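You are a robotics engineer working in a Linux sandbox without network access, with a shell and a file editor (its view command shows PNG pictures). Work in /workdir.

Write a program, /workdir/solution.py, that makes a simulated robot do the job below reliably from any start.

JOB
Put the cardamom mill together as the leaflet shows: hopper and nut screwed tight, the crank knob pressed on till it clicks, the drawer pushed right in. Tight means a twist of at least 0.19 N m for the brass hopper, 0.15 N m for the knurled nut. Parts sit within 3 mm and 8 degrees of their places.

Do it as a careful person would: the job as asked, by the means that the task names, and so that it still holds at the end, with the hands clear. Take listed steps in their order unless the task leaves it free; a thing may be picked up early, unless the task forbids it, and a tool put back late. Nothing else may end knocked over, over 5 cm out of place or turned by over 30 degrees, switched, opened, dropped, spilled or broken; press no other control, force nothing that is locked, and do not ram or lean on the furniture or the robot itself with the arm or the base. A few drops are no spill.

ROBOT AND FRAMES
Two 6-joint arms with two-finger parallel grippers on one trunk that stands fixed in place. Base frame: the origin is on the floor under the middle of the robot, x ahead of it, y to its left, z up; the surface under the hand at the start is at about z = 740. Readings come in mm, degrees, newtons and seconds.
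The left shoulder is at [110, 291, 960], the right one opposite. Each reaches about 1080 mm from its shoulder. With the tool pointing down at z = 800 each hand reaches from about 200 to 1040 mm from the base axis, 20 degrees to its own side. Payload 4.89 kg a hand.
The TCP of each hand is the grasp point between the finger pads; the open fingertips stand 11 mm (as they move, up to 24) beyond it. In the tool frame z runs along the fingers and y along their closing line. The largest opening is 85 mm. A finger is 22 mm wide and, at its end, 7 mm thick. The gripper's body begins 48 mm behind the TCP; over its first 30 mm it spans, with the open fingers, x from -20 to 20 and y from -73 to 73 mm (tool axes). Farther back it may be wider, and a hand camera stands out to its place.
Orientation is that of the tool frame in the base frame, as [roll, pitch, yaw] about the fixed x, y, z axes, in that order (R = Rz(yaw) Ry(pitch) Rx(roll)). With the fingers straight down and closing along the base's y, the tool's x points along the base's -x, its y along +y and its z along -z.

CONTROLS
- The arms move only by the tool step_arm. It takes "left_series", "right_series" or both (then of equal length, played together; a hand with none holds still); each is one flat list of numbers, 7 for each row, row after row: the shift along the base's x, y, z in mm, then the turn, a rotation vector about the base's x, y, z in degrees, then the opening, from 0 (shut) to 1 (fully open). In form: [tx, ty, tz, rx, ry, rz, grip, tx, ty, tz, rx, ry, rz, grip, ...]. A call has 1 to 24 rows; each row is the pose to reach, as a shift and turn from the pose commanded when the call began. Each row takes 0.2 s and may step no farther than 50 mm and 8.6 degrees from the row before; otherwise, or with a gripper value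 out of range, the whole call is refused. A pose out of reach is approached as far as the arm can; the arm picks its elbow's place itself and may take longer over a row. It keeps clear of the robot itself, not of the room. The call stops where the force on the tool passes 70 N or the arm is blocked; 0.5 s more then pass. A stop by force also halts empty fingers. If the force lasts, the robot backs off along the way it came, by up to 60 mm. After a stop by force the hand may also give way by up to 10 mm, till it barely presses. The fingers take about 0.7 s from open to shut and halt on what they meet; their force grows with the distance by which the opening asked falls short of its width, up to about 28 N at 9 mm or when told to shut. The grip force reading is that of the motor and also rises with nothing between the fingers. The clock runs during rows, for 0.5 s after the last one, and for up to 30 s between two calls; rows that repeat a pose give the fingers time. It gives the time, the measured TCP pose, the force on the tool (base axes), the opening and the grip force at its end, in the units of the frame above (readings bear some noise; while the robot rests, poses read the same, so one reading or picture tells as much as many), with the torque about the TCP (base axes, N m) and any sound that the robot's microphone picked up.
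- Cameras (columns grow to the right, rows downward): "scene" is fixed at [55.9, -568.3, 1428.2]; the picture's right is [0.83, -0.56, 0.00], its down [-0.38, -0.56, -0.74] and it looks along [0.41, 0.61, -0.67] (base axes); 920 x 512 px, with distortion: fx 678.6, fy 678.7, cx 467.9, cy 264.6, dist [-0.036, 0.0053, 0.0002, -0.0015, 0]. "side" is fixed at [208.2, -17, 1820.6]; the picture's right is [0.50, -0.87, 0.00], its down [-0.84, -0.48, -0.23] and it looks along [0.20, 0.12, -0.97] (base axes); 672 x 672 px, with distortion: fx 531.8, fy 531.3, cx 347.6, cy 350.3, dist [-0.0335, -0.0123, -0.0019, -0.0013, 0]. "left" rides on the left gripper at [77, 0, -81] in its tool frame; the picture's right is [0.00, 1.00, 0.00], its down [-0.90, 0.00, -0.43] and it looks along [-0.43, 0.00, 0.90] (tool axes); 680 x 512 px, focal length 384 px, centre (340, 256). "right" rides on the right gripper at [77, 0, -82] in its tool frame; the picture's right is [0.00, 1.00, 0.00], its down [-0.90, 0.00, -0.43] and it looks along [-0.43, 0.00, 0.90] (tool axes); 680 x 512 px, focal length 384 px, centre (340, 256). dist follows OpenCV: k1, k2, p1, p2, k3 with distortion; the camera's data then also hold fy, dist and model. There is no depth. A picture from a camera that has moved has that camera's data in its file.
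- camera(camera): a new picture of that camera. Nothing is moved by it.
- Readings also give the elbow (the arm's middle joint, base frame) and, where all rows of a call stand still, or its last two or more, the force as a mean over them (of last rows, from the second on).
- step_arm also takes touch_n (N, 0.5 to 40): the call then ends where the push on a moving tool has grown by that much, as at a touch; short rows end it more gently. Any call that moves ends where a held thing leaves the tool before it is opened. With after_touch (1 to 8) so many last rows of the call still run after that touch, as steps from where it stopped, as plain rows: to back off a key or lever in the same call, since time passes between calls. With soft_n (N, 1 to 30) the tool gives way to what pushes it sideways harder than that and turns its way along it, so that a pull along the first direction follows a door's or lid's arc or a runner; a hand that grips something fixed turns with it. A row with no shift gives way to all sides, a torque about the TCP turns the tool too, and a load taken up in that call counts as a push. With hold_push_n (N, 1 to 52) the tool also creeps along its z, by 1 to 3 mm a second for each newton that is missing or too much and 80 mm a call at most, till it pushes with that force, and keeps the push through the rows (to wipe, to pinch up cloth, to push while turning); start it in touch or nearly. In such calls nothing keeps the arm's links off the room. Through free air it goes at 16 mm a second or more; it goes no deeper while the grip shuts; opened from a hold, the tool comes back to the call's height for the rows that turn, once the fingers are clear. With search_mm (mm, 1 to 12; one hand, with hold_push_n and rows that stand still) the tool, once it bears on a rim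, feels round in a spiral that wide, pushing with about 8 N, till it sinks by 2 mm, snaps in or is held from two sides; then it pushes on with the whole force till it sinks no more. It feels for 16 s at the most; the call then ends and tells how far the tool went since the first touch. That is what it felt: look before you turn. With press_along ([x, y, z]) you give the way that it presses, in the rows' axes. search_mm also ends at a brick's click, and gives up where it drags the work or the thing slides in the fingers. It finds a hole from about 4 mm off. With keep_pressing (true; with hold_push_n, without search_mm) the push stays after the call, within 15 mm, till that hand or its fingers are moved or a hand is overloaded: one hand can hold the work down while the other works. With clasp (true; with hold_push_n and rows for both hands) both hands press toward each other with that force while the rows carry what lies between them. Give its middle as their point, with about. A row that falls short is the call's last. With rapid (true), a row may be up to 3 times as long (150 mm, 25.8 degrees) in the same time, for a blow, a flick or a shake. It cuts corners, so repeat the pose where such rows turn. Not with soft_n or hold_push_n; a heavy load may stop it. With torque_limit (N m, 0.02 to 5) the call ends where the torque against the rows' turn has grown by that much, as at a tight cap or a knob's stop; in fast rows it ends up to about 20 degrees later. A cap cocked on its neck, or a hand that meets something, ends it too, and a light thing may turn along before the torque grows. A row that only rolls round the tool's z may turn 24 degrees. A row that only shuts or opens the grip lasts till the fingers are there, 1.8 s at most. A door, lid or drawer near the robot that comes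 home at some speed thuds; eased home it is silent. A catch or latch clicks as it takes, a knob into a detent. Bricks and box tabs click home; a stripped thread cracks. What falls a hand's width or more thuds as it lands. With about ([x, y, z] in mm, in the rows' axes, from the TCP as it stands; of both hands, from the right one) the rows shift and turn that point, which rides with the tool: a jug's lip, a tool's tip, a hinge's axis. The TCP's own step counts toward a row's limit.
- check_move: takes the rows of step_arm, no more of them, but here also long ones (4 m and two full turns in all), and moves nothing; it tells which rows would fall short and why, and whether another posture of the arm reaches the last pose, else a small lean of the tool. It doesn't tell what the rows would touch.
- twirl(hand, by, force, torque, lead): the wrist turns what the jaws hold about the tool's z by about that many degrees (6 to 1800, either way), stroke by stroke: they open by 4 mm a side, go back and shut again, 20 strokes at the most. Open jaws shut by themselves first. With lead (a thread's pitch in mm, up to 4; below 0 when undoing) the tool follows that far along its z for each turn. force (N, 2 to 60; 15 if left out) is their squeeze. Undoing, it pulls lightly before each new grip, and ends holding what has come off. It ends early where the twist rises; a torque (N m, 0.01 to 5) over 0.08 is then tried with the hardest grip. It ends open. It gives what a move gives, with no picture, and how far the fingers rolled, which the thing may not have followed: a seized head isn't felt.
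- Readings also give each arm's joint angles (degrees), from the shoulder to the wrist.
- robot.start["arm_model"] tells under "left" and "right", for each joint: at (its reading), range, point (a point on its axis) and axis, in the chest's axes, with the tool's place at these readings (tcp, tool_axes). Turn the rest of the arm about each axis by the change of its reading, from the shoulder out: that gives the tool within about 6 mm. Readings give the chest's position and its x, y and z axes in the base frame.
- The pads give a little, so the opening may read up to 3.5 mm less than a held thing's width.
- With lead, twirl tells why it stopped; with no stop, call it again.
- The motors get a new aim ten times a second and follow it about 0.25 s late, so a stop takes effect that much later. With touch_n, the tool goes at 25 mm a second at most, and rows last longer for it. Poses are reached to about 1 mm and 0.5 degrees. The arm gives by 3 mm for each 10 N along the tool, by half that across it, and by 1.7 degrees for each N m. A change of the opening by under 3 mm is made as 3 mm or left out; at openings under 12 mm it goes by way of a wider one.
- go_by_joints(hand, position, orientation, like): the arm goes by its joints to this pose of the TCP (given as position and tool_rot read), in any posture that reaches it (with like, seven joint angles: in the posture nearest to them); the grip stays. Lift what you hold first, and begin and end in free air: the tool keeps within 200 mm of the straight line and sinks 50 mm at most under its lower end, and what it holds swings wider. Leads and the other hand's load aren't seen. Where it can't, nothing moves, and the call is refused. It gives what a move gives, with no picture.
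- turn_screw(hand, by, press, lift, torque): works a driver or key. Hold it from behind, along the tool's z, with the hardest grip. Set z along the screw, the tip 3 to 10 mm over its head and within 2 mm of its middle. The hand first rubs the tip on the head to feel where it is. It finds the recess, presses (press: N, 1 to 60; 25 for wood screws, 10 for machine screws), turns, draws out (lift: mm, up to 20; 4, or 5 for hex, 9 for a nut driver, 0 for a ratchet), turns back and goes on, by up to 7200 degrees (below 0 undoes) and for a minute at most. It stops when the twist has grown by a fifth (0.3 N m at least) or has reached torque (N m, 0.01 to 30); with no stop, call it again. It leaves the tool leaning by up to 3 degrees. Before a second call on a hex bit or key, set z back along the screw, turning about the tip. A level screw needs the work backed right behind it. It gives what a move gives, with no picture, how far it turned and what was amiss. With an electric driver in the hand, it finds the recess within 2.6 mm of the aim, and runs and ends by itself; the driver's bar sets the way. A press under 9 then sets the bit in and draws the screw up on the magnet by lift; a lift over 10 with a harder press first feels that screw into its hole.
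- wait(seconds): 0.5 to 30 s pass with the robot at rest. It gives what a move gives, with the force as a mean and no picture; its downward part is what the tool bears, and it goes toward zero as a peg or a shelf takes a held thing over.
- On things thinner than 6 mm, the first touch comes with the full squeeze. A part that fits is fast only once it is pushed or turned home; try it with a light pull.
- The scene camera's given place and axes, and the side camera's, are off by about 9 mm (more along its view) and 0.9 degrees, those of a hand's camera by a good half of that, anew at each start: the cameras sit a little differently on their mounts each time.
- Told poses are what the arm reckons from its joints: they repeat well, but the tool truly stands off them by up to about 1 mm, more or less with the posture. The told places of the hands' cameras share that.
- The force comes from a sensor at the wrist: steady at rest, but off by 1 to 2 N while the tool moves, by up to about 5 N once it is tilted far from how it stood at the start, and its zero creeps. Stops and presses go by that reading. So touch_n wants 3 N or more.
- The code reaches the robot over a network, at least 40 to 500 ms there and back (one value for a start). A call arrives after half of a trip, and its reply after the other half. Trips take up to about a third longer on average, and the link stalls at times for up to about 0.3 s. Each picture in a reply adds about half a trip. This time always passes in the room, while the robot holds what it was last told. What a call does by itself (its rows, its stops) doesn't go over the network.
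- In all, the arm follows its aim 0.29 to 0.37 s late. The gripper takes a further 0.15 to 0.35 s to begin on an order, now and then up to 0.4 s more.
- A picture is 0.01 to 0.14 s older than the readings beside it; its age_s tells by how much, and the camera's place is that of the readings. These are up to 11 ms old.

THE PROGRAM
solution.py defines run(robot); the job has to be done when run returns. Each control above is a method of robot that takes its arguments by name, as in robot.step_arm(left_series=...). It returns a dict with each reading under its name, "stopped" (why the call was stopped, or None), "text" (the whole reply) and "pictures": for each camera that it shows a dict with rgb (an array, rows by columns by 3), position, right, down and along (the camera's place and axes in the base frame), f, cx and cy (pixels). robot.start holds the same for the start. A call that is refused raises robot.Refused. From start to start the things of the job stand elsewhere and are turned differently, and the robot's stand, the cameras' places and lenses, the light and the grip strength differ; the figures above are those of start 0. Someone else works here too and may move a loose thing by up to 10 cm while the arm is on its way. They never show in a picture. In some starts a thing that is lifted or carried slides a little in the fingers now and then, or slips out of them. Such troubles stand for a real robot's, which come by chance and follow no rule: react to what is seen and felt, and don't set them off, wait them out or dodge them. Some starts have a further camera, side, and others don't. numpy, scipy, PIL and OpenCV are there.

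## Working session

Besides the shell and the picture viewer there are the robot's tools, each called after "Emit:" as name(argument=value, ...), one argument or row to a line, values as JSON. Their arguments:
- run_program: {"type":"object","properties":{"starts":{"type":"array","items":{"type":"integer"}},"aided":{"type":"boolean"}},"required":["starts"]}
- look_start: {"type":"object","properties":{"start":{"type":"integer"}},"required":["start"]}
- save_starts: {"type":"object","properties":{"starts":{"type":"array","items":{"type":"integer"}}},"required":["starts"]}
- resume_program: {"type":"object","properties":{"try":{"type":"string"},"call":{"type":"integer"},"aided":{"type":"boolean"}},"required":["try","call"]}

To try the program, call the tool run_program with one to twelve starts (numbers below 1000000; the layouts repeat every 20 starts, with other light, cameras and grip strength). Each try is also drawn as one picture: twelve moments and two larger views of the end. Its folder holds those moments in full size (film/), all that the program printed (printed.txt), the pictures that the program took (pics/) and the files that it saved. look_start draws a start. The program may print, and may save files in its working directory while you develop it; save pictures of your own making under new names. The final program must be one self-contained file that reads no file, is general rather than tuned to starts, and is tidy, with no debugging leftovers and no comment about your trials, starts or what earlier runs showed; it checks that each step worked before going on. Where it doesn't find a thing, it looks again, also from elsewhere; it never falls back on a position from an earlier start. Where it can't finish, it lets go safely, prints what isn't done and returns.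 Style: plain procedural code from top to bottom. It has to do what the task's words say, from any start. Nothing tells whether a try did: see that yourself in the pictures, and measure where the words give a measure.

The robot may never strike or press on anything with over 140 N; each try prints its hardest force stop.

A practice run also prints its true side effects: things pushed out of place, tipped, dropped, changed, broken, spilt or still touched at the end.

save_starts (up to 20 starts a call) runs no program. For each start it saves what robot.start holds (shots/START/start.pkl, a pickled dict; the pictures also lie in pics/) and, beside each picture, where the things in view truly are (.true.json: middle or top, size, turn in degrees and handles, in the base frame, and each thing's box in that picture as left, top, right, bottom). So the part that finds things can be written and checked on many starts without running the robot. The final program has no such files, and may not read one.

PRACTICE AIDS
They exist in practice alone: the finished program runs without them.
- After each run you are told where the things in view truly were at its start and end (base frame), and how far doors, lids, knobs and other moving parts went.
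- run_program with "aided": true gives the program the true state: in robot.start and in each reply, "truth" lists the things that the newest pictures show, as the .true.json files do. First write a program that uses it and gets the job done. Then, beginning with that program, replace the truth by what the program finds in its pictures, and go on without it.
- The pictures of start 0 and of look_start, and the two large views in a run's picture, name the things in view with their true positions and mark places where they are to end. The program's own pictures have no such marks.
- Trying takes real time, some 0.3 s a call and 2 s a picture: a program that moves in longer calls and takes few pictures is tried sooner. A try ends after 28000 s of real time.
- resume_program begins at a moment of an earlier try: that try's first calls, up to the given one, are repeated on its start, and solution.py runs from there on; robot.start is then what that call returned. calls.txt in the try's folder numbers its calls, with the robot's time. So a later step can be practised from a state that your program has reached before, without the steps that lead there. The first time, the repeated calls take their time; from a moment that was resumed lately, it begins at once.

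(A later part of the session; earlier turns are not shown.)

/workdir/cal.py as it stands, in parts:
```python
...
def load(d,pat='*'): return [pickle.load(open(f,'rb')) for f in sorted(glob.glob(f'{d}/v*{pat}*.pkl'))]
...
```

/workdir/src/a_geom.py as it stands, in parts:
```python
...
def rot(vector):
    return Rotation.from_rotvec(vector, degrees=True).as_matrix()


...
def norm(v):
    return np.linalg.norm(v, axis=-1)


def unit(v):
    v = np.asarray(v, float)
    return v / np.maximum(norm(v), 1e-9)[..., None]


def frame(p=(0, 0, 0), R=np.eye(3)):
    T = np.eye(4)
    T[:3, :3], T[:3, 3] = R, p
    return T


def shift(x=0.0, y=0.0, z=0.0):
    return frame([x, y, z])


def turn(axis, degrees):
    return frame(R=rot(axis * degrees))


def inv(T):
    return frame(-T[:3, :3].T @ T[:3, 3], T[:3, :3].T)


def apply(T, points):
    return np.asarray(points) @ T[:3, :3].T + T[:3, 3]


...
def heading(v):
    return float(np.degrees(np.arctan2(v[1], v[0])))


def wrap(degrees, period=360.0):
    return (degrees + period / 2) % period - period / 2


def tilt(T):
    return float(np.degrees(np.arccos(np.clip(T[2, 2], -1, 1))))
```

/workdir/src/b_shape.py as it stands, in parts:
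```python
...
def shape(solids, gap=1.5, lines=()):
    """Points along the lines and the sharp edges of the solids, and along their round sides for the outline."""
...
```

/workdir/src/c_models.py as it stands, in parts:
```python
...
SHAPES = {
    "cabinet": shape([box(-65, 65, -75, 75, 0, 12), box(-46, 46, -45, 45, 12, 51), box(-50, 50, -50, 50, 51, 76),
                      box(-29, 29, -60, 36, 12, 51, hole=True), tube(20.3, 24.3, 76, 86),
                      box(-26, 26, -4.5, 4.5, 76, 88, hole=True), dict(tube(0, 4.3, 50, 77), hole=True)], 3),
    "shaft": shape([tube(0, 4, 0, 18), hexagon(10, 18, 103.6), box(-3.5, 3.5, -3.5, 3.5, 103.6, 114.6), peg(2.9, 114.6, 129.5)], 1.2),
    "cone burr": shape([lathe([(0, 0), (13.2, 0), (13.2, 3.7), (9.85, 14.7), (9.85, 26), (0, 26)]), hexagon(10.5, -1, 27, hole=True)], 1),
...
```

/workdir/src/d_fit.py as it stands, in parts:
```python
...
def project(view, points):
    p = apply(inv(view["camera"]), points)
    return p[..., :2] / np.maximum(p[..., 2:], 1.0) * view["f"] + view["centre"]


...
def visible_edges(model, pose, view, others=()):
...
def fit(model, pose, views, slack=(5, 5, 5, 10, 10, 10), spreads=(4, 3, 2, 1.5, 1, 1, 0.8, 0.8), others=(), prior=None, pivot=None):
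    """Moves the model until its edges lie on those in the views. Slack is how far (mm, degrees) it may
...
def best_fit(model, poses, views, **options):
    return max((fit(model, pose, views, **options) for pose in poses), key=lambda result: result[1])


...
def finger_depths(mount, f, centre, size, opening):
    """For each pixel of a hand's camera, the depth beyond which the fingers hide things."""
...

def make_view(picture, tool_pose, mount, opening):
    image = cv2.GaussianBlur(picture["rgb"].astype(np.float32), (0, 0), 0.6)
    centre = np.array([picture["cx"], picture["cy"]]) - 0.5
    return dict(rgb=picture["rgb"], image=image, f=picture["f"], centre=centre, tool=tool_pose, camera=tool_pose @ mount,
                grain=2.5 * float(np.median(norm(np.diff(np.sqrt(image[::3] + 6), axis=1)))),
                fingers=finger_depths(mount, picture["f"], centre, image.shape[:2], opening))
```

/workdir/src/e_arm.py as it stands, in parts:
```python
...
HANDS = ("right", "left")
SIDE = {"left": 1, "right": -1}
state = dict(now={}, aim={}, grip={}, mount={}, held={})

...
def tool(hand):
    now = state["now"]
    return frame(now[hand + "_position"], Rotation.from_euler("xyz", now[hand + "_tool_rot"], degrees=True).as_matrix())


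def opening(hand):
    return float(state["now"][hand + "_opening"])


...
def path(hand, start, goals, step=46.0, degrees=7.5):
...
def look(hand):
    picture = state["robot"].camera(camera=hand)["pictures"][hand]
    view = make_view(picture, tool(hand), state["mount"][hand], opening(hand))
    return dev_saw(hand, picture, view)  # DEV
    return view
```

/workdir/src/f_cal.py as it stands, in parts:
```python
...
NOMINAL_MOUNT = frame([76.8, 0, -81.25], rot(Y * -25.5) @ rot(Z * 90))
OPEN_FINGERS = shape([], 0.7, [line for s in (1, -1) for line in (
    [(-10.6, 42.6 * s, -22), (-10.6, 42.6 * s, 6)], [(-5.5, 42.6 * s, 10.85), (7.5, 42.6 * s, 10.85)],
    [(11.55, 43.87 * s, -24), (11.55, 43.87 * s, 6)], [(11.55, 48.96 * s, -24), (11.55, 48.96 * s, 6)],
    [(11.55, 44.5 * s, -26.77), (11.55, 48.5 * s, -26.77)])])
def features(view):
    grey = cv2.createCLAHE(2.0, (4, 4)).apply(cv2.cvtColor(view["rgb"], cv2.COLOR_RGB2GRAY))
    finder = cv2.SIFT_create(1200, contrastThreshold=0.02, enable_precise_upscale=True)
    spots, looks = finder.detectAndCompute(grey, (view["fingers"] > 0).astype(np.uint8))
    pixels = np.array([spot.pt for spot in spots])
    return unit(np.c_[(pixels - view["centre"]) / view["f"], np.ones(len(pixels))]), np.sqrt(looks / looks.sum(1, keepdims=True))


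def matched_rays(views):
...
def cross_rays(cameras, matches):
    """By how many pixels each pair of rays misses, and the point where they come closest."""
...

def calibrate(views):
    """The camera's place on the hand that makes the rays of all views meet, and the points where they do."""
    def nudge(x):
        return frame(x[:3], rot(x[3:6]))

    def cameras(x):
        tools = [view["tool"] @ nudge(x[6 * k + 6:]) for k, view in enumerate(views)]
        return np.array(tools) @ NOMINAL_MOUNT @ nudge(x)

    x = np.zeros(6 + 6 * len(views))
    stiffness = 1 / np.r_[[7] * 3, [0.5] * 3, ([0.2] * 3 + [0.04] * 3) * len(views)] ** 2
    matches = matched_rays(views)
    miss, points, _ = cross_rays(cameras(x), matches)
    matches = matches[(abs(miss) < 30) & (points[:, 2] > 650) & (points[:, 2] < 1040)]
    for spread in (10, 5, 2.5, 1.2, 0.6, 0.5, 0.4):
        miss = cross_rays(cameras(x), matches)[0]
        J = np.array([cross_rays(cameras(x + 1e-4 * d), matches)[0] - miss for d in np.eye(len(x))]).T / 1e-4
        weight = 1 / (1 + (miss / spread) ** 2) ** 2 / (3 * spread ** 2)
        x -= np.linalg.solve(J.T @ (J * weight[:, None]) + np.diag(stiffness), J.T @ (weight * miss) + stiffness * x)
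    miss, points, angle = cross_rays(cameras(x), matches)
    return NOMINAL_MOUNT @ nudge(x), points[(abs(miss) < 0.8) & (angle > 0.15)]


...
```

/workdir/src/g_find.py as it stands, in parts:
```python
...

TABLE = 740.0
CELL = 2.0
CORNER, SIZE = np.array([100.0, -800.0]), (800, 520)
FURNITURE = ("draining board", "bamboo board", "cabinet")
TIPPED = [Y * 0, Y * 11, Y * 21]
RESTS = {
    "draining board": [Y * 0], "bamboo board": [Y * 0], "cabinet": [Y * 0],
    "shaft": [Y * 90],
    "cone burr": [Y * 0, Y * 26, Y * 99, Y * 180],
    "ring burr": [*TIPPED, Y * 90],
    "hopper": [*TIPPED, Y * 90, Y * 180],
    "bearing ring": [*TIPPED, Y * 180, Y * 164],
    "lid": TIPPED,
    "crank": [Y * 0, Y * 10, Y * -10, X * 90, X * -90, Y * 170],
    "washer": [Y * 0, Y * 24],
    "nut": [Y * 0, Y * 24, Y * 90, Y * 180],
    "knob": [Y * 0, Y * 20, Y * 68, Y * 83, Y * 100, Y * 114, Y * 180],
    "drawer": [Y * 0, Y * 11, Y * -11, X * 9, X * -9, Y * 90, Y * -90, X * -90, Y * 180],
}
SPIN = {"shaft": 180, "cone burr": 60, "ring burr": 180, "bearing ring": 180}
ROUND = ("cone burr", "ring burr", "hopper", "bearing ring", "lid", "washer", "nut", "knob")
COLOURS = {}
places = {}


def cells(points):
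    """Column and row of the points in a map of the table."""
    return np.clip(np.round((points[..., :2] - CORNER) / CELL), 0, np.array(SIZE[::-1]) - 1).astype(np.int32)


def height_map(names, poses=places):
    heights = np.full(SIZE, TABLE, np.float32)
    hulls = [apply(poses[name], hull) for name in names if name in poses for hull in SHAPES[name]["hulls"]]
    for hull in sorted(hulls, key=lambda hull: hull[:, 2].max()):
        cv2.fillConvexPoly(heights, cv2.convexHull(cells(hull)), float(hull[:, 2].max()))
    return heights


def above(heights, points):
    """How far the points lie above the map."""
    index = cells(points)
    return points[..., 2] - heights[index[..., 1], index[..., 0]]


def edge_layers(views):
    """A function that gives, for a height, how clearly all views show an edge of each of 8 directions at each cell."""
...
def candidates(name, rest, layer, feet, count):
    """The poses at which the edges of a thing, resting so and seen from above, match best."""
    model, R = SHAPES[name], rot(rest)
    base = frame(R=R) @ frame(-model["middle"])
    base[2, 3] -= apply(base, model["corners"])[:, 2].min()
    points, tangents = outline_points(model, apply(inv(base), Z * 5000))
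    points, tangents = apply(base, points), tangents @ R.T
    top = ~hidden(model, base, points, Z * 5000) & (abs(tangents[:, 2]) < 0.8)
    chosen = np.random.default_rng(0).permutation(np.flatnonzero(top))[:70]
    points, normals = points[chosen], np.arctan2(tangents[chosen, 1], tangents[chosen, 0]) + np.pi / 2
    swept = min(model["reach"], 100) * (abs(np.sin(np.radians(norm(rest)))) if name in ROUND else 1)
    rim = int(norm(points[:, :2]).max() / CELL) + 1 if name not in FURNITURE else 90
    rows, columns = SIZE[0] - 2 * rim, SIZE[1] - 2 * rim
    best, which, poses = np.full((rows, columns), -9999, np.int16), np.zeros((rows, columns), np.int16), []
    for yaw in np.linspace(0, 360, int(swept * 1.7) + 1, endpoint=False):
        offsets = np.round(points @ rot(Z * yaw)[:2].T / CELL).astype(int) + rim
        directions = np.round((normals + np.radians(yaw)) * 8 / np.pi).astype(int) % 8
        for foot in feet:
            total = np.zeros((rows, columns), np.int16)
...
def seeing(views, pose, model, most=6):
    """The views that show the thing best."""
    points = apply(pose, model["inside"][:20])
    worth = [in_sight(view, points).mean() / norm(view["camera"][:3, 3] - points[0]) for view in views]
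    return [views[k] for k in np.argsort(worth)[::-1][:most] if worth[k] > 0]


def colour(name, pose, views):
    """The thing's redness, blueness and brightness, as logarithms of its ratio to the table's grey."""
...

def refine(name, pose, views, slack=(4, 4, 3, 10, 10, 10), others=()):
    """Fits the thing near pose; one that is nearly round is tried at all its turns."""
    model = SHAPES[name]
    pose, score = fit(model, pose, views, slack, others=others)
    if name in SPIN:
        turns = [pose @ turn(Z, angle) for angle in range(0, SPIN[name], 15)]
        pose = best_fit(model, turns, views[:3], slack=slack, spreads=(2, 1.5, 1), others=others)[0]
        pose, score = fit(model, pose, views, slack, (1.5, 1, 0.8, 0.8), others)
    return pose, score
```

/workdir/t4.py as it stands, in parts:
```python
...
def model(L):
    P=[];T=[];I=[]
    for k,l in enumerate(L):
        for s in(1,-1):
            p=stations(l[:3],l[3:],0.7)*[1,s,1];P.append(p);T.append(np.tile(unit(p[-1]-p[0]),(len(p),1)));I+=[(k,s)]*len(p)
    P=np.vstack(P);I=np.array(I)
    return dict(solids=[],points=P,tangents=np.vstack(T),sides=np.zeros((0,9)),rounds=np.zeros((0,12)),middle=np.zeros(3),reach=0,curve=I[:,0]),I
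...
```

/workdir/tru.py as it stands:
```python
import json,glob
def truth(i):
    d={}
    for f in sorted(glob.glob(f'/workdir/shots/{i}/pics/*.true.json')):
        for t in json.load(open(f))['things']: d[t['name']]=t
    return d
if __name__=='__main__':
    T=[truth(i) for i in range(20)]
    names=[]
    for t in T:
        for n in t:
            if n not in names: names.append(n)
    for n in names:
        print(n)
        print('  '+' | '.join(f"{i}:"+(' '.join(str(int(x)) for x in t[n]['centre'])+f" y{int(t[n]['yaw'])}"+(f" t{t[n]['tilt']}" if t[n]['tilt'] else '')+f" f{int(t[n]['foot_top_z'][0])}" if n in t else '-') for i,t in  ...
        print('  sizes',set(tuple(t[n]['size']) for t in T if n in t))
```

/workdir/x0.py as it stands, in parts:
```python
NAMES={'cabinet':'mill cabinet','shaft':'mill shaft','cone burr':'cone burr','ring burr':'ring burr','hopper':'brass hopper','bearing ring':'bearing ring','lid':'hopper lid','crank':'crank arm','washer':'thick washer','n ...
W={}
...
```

View /workdir/v/a.png

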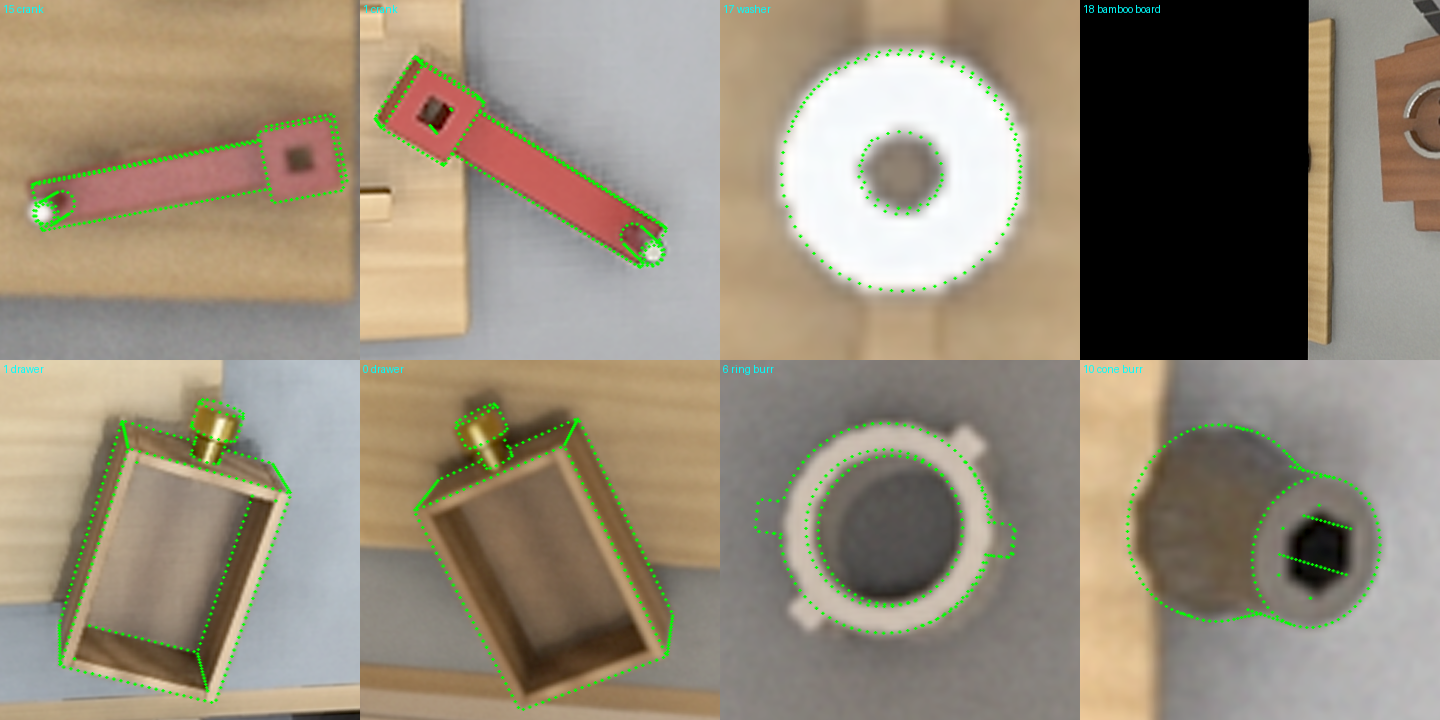

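```bash
cd /workdir && python3 - <<'EOF'
s=open('src/f_cal.py').read()
a=s.index('def calibrate(views)')
s=s[:a]+'''def adjust_mount(views, matches, mount, slack):
    """The camera's place on the hand that makes the rays of all views meet, and the points where they do."""
    def nudge(x):
        return frame(x[:3], rot(x[3:6]))

    def cameras(x):
        return np.array([view["tool"] @ nudge(x[6 * k + 6:]) for k, view in enumerate(views)]) @ nudge(x) @ mount

    x = np.zeros(6 + 6 * len(views))
    stiffness = 1 / np.r_[[slack] * 3, [0.5] * 3, ([0.2] * 3 + [0.04] * 3) * len(views)] ** 2
    miss, points, _ = cross_rays(cameras(x), matches)
    matches = matches[(abs(miss) < 30) & (points[:, 2] > 650) & (points[:, 2] < 1040)]
    for spread in (10, 5, 2.5, 1.2, 0.6, 0.5, 0.4):
        miss = cross_rays(cameras(x), matches)[0]
        J = np.array([cross_rays(cameras(x + 1e-4 * d), matches)[0] - miss for d in np.eye(len(x))]).T / 1e-4
        weight = 1 / (1 + (miss / spread) ** 2) ** 2 / (3 * spread ** 2)
        x -= np.linalg.solve(J.T @ (J * weight[:, None]) + np.diag(stiffness), J.T @ (weight * miss) + stiffness * x)
    miss, points, angle = cross_rays(cameras(x), matches)
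    return nudge(x) @ mount, points[(abs(miss) < 0.8) & (angle > 0.15)]


def calibrate(hand, views):
    """Finds the camera's place from the room and from the open fingers, and the table's grey. Gives points of the room."""
    matches = matched_rays(views)
    mount, points = adjust_mount(views, matches, NOMINAL_MOUNT, 8)
    steady = dict(views[0], image=np.mean([view["image"] for view in views], 0), camera=mount, fingers=views[0]["fingers"] + 1e4)
    pose, score = best_fit(OPEN_FINGERS, [shift(x, 0, z) for x in (-2, 0, 2) for z in (-2, 0, 2)], [steady],
                           slack=(3, 3, 3, 0.12, 0.12, 0.12), prior=np.eye(4), pivot=mount[:3, 3])
    if score > 0.7:
        mount, points = adjust_mount(views, matches, inv(pose) @ mount, 0.1)
    log('cal', hand, len(points), mount[:3, 3], 'fingers', pose[:3, 3], '%.2f' % score)  # DEV
    state["mount"][hand] = mount
    state["grey"][hand] = np.median([view["image"][:300:4, ::4] for view in views], axis=(0, 1, 2))
    for view in views:
        view.update(make_view(view["picture"], hand, view["tool"], 85))
    return points
'''
s=s.replace('cv2.cvtColor(view["rgb"]','cv2.cvtColor(view["picture"]["rgb"]')
open('src/f_cal.py','w').write(s)
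s=open('src/d_fit.py').read()
a=s.index('def make_view')
s=s[:a]+'''def make_view(picture, hand, tool_pose, opening):
    image = cv2.GaussianBlur(picture["rgb"].astype(np.float32), (0, 0), 0.6)
    centre, mount = np.array([picture["cx"], picture["cy"]]) - 0.5, state["mount"][hand]
    return dict(picture=picture, image=image, f=picture["f"], centre=centre, tool=tool_pose, camera=tool_pose @ mount,
                grain=2.5 * float(np.median(norm(np.diff(np.sqrt(image[::3] + 6), axis=1)))), grey=state["grey"].get(hand),
                fingers=finger_depths(mount, picture["f"], centre, image.shape[:2], opening))
'''
open('src/d_fit.py','w').write(s)
s=open('src/e_arm.py').read()
s=s.replace('make_view(picture, tool(hand), state["mount"][hand], opening(hand))','make_view(picture, hand, tool(hand), opening(hand))').replace('mount={}, held={})','mount={}, grey={}, held={})')
open('src/e_arm.py','w').write(s)

s=open('src/g_find.py').read()
a=s.index('TABLE =');b=s.index('def cells')
s=s[:a]+'''TABLE = 740.0
CELL = 2.0
CORNER, SIZE = np.array([100.0, -750.0]), (750, 500)
FURNITURE = ("draining board", "bamboo board", "cabinet")
ROUND = ("cone burr", "ring burr", "hopper", "bearing ring", "lid", "washer", "nut", "knob")
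SPIN = {"shaft": 180, "cone burr": 60, "ring burr": 180, "bearing ring": 180}
# For each thing: its colour (see colour), and the angles about its y at which it can come to rest.
LOOKS = {
    "draining board": ((0.17, -0.28, 0.15), [0]),
    "bamboo board": ((0.16, -0.27, 0.06), [0]),
    "cabinet": ((0.35, -0.19, -0.54), [0]),
    "drawer": ((0.29, -0.35, -0.60), [0, 11, -11, 180]),
    "hopper": ((0.35, -1.05, -0.66), [0, 11, 21, 90, 180]),
    "bearing ring": ((0.00, 0.06, -0.80), [0, 11, 21, 164, 180]),
    "lid": ((0.22, -0.27, -0.09), [0, 11, 21]),
    "ring burr": ((0.03, 0.01, 0.00), [0, 11, 21, 90]),
    "crank": ((0.87, 0.02, -0.78), [0, 10, -10, 170]),
    "knob": ((0.42, -0.29, -0.64), [0, 20, 68, 83, 100, 114, 180]),
    "nut": ((0.25, -0.99, -0.21), [0, 24, 90, 180]),
    "cone burr": ((0.04, -0.05, -0.85), [0, 26, 99, 180]),
    "washer": ((0.00, 0.06, 0.26), [0, 24]),
    "shaft": ((0.10, -0.15, -0.20), [90]),
}
places = {}


'''+s[b:]
s=s.replace('''def height_map(names, poses=places):
    heights = np.full(SIZE, TABLE, np.float32)
    hulls = [apply(poses[name], hull) for name in names if name in poses for hull in SHAPES[name]["hulls"]]''','''def height_map(*without):
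    heights = np.full(SIZE, TABLE, np.float32)
    hulls = [apply(pose, hull) for name, pose in places.items() if name not in without for hull in SHAPES[name]["hulls"]]''')
s=s.replace('model, R = SHAPES[name], rot(rest)','model, R = SHAPES[name], rot(Y * rest)').replace('np.radians(norm(rest))','np.radians(rest)')
a=s.index('def refine')
s=s[:a]+'''def neighbours(name, pose):
    """The other things that are near enough to hide some of this one."""
    return [(SHAPES[other], at) for other, at in places.items()
            if other != name and other in LOOKS and "board" not in other and norm((at - pose)[:2, 3]) < 100]


def fit_spin(name, pose, views, **options):
    """Fits a thing that is nearly round at all its turns."""
    turns = [pose @ turn(Z, angle) for angle in range(0, SPIN.get(name, 1), 12)]
    pose = best_fit(SHAPES[name], turns, views[:3], spreads=(2, 1.5, 1), **options)[0]
    return fit(SHAPES[name], pose, views, spreads=(1.5, 1, 0.8, 0.8), **options)


def search(name, views, layer, feet):
    """Looks for the thing all over the table, and notes its place if it is found."""
    model, (shade, rests), heights, found = SHAPES[name], LOOKS[name], height_map(name), []
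    slack = (5, 5, 1, 0.1, 0.1, 5) if name in FURNITURE else (4, 4, 3, 10, 10, 10)
    for pose in (pose for rest in rests for pose in candidates(name, rest, layer, feet, 6)):
        near = seeing(views, pose, model)
        unlike = norm((colour(name, pose, near) - shade) / [0.12, 0.2, 0.35])
        free = np.mean(above(heights, apply(pose, model["inside"])) > -2)
        if unlike < 3.5 and free > 0.6:
            pose, score = fit(model, pose, near, slack)
            edges = np.mean([len(visible_edges(model, pose, view)[0]) for view in near]) / len(model["corners"])
            afloat = max(0, above(heights, apply(pose, model["corners"])).min() - 4)
            found.append(((score - 0.2) * edges ** 0.35 * np.exp(-(unlike / 4) ** 2 - afloat / 10), pose, near))
    if found:
        _, pose, near = max(found, key=lambda entry: entry[0])
        pose, score = fit_spin(name, pose, near, slack=slack)
        log('search', name, ps(pose), '%.2f' % score, np.sort([f[0] for f in found])[::-1][:5])  # DEV
        if score > 0.38:
            places[name] = pose


def find_leaflet(points):
    """Takes the sloping plane that holds most of the high points for the leaflet, and notes the room it may fill."""
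    points = points[points[:, 2] > TABLE + 25]
    if len(points) < 10:
        return
    a, b, c = points[np.random.default_rng(0).integers(len(points), size=(3, 2000))]
    normals = unit(np.cross(b - a, c - a))
    on = (abs(normals @ points.T - (normals * a).sum(1)[:, None]) < 4) & (abs(abs(normals[:, 2:]) - 0.45) < 0.15)
    points = points[on[on.sum(1).argmax()]]
    if len(points) < 10:
        return
    middle = points.mean(0)
    normal = np.linalg.svd(points - middle, full_matrices=False)[2][2]
    back = -unit(normal * [1, 1, 0]) * np.sign(normal[2])
    slope, along = abs(normal[2]) / norm(normal[:2]), np.cross(back, Z)
    left, right = np.sort((points - middle) @ along)[[1, -2]]
    places["leaflet"] = frame(middle - (back * slope + Z) * (middle[2] - TABLE), np.c_[along, back, Z])
    ends = min(left, right - 425), max(right, left + 425)
    SHAPES["leaflet"] = dict(hulls=[np.array([(x, y, z + 10) for x in ends for y in (z * slope - 3, 200)]) for z in range(0, 270, 10)])
    log('leaflet', len(points), ps(places["leaflet"]), slope, ends)  # DEV
'''
open('src/g_find.py','w').write(s)
EOF
cat > dev.py <<'EOF'
import glob,pickle,os,time,json,functools
import numpy as np, cv2
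from scipy.spatial.transform import Rotation
from scipy.ndimage import maximum_filter1d
from geo import tile
from tru import truth
np.set_printoptions(precision=2,suppress=True,linewidth=200)
for f in sorted(glob.glob('/workdir/src/*.py')): exec(compile(open(f).read(),f,'exec'))
NAMES={'cabinet':'mill cabinet','shaft':'mill shaft','cone burr':'cone burr','ring burr':'ring burr','hopper':'brass hopper','bearing ring':'bearing ring','lid':'hopper lid','crank':'crank arm','washer':'thick washer','nut':'knurled nut','knob':'crank knob','drawer':'mill drawer','draining board':'draining board','bamboo board':'bamboo board'}
QUIET=[0]
def log(*a):
    if not QUIET[0]: print(*a)
def ps(T): return f"{T[:3,3]} yaw {heading(T[:3,0]):.1f} tilt {T[:2,2]*57.3}"
def views(d,pat='*',nums=None):
    out=[]
    for f in sorted(glob.glob(f'{d}/v*{pat}*.pkl')):
        n=int(os.path.basename(f)[1:4])
        if nums is not None and n not in nums: continue
        v=pickle.load(open(f,'rb'));v['rgb']=cv2.imdecode(v['jpg'],1);state['mount'][v['hand']]=v['mount'];state['grey'][v['hand']]=v.get('grey')
        out.append(dict(make_view(v,v['hand'],v['tool'],v['opening']),rgb=v['rgb'],n=n,hand=v['hand'],tag=v['tag'],held=v['held'],opening=v['opening'],clock=v['clock'],places=v.get('places')))
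    return out
def overlay(v,items,c=None,half=None,n=440,dots=True):
    m,T=items[0]
    if c is None: c=apply(T,m['middle'])
    if half is None: half=m['reach']*1.05
    C=v['camera'];a=unit(c-C[:3,3]);r=unit(np.cross(C[:3,1],a))*-1;d=np.cross(a,r)
    g=np.linspace(-half,half,n);P=c+g[None,:,None]*r+g[:,None,None]*d
    uv=project(v,P).astype(np.float32)
    im=cv2.remap(v['rgb'],uv[...,0],uv[...,1],cv2.INTER_CUBIC)
    im=(255*(im/255.)**0.75).astype(np.uint8)
    if dots:
      for k,(m,T) in enumerate(items):
        p,t=visible_edges(m,T,v,[x for j,x in enumerate(items) if j!=k]);w=apply(T,p)-C[:3,3]
        w=w*(norm(c-C[:3,3])/(w@a))[:,None]
        for x,y in zip((w@r+half)/(2*half)*(n-1),(w@d+half)/(2*half)*(n-1)):
            cv2.circle(im,(int(round(x*8)),int(round(y*8))),8,[(0,255,0),(255,0,255),(0,255,255),(255,255,0)][k%4],-1,cv2.LINE_AA,3)
    return im
EOF
cat > t5.py <<'EOF'
from dev import *
import sys
QUIET[0]=1
for i in map(int,sys.argv[1:]):
    t0=time.time();places.clear();V=views(glob.glob(f'runs/02?_start{100+i}')[0]);T=truth(i)
    P=np.vstack([calibrate(h,[v for v in V if v['hand']==h]) for h in HANDS]);find_leaflet(P);layer=edge_layers(V);out=f'{i}:'
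    for n in LOOKS:
        if n!='shaft': search(n,V,layer,(740,) if n in FURNITURE else (740,750,758))
        if n=='shaft': continue
        if n not in places: out+=f' NO {n}';continue
        t=T.get(NAMES[n])
        if t:
            d=apply(places[n],SHAPES[n]['middle'])-t['centre'];e=abs(tilt(places[n])-t['tilt']);y=wrap(heading(places[n][:3,0])-t['yaw'],{'drawer':360,'crank':360}.get(n,180))
            if norm(d)>2.5 or e>5 or (abs(y)>5 and n in('drawer','crank','ring burr',*FURNITURE)): out+=f' [{n} {d.round(1)} t{e:.0f} y{y:.0f}]'
    C=frame(places['cabinet'][:3,3],places['cabinet'][:3,:3]);C=C if abs(wrap(heading(C[:3,0])-T['mill cabinet']['yaw']))<90 else C@turn(Z,180)
    W=seeing(V,C,SHAPES['cabinet'],12);s=[fit(SHAPES['cabinet'],C@turn(Z,a),W,(2,2,1,.1,.1,2),(1.5,1,.8,.8))[1] for a in(0,180)]
    L=places.get('leaflet');t=T.get('leaflet')
    out+=f' front {s[0]-s[1]:.3f} leaf '+('NONE' if L is None else f"{apply(inv(L),t['centre']).round(0) if t else ''} {wrap(heading(L[:3,0])-t['yaw'],180) if t else 0:.0f} {SHAPES['leaflet']['hulls'][-1][[0,2],:2].ravel().round(0)}")
    print(out,'%.0fs'%(time.time()-t0),flush=True);places['cabinet']=C
    pickle.dump((dict(places),SHAPES.get('leaflet'),state['mount'],state['grey']),open(f'places{i}.pkl','wb'))
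EOF
export OMP_NUM_THREADS=1 OPENBLAS_NUM_THREADS=1; time (python3 t5.py 0 1 2 3 4 5 6 7 8 9 & python3 t5.py 10 11 12 13 14 15 16 17 18 19; wait)
```

```text
10: front 0.003 leaf [ 40.  99. 133.] 0 [-187.  148.  267.  148.] 28s
0: [bamboo board [-1.9  0.8 -2.2] t0 y-0] front 0.005 leaf [ 46. 100. 133.] -0 [-197.  147.  272.  147.] 29s
11: [drawer [0.7 0.  0.9] t179 y180] [washer [0.6 0.9 0.1] t6 y-90] front 0.003 leaf [ 45.  99. 133.] -0 [-182.  146.  266.  146.] 30s
1: [bamboo board [ 0.2  1.9 -2.7] t0 y0] [drawer [-16.8   6.7  -0.6] t0 y180] [washer [-0.   0.9  0.7] t8 y89] front 0.010 leaf [ 33. 100. 133.] -0 [-187.  146.  260.  146.] 30s
2: [bamboo board [-0.2  0.4 -2.5] t0 y-0] front 0.001 leaf [ 36.  99. 133.] -0 [-191.  147.  262.  147.] 30s
12: [bamboo board [ 0.3  0.7 -2.5] t0 y-0] front 0.002 leaf  0 [-260.  147.  225.  147.] 33s
3: front 0.006 leaf  0 [-254.  146.  262.  146.] 31s
13: [bamboo board [-0.5  1.4 -3. ] t0 y1] [washer [-1.2  0.2  0.8] t7 y-89] front 0.003 leaf [ 74.  99. 133.] -0 [-169.  147.  300.  147.] 29s
4: front 0.003 leaf [-15.  99. 133.] 0 [-241.  148.  205.  148.] 27s
14: front 0.004 leaf [-46.  99. 133.] -0 [-265.  147.  182.  147.] 28s
5: [bamboo board [-1.   0.4 -2.4] t0 y0] front 0.004 leaf [ 26. 100. 133.] 0 [-203.  148.  251.  148.] 29s
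15: front 0.004 leaf [ 14. 100. 133.] 0 [-238.  147.  237.  147.] 27s
6: front 0.003 leaf [ 18. 100. 133.] -0 [-209.  148.  244.  148.] 26s
16: [bamboo board [-0.7 -1.1 -2.6] t0 y0] front 0.002 leaf [ 28. 100. 133.] -0 [-231.  147.  254.  147.] 27s
17: [draining board [ 1.1  0.3 -2.8] t0 y-0] [crank [ 1.  -1.2 -2.3] t0 y-1] front 0.007 leaf [-18.  98. 133.] 1 [-247.  146.  209.  146.] 26s
7: [bamboo board [-0.7  1.  -2.4] t0 y0] front 0.002 leaf [ 16. 100. 133.] -0 [-239.  148.  242.  148.] 27s
8: [drawer [  6.3 -16.4  -1.7] t0 y-180] front -0.000 leaf [ 38. 101. 133.] -0 [-191.  148.  259.  148.] 25s
18: [bamboo board [-0.6  0.9 -2.9] t0 y-0] front 0.004 leaf [  2.  99. 133.] 0 [-253.  147.  227.  147.] 27s
9: front 0.004 leaf [ 41. 100. 133.] -0 [-187.  148.  268.  148.] 28sTraceback (most recent call last):
  File "/workdir/t5.py", line 15, in <module>
    C=frame(places['cabinet'][:3,3],places['cabinet'][:3,:3]);C=C if abs(wrap(heading(C[:3,0])-T['mill cabinet']['yaw']))<90 else C@turn(Z,180)
            ~~~~~~^^^^^^^^^^^
KeyError: 'cabinet'

real	4m43.505s
user	9m17.117s
sys	0m4.592s
```

```bash
cd /workdir && ls && wc -l src/*
```

```text
build.py
cal.py
cal20.pkl
cal20b.pkl
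ck_cone.pkl
ck_crank.pkl
ck_crank_down.pkl
ck_drawer.pkl
ck_drawer2.pkl
ck_fork.pkl
ck_hopper_on.pkl
ck_knob.pkl
ck_lid.pkl
ck_nut.pkl
ck_nut_on.pkl
ck_ring.pkl
ck_shaft.pkl
dev.py
devhooks.py
dims.py
geo.py
lib0.py
m0.py
mont.py
mount0.pkl
o0.txt
pics
places0.pkl
places1.pkl
places10.pkl
places11.pkl
places12.pkl
places13.pkl
places14.pkl
places15.pkl
places16.pkl
places17.pkl
places18.pkl
places2.pkl
places3.pkl
places4.pkl
places5.pkl
places6.pkl
places7.pkl
places8.pkl
places9.pkl
runs
shots
solution.py
src
src_old
start0
t1.py
t2.py
t3.py
t4.py
t5.py
t6.py
t7.py
tru.py
v
x0.py
x1.py
x10.py
x11.py
x12.py
x13.py
x2.py
x3.py
x4.py
x5.py
x6.py
x7.py
x8.py
x9.py
y1.py
   61 src/a_geom.py
  125 src/b_shape.py
   30 src/c_models.py
  117 src/d_fit.py
  105 src/e_arm.py
   77 src/f_cal.py
  178 src/g_find.py
  693 total
```

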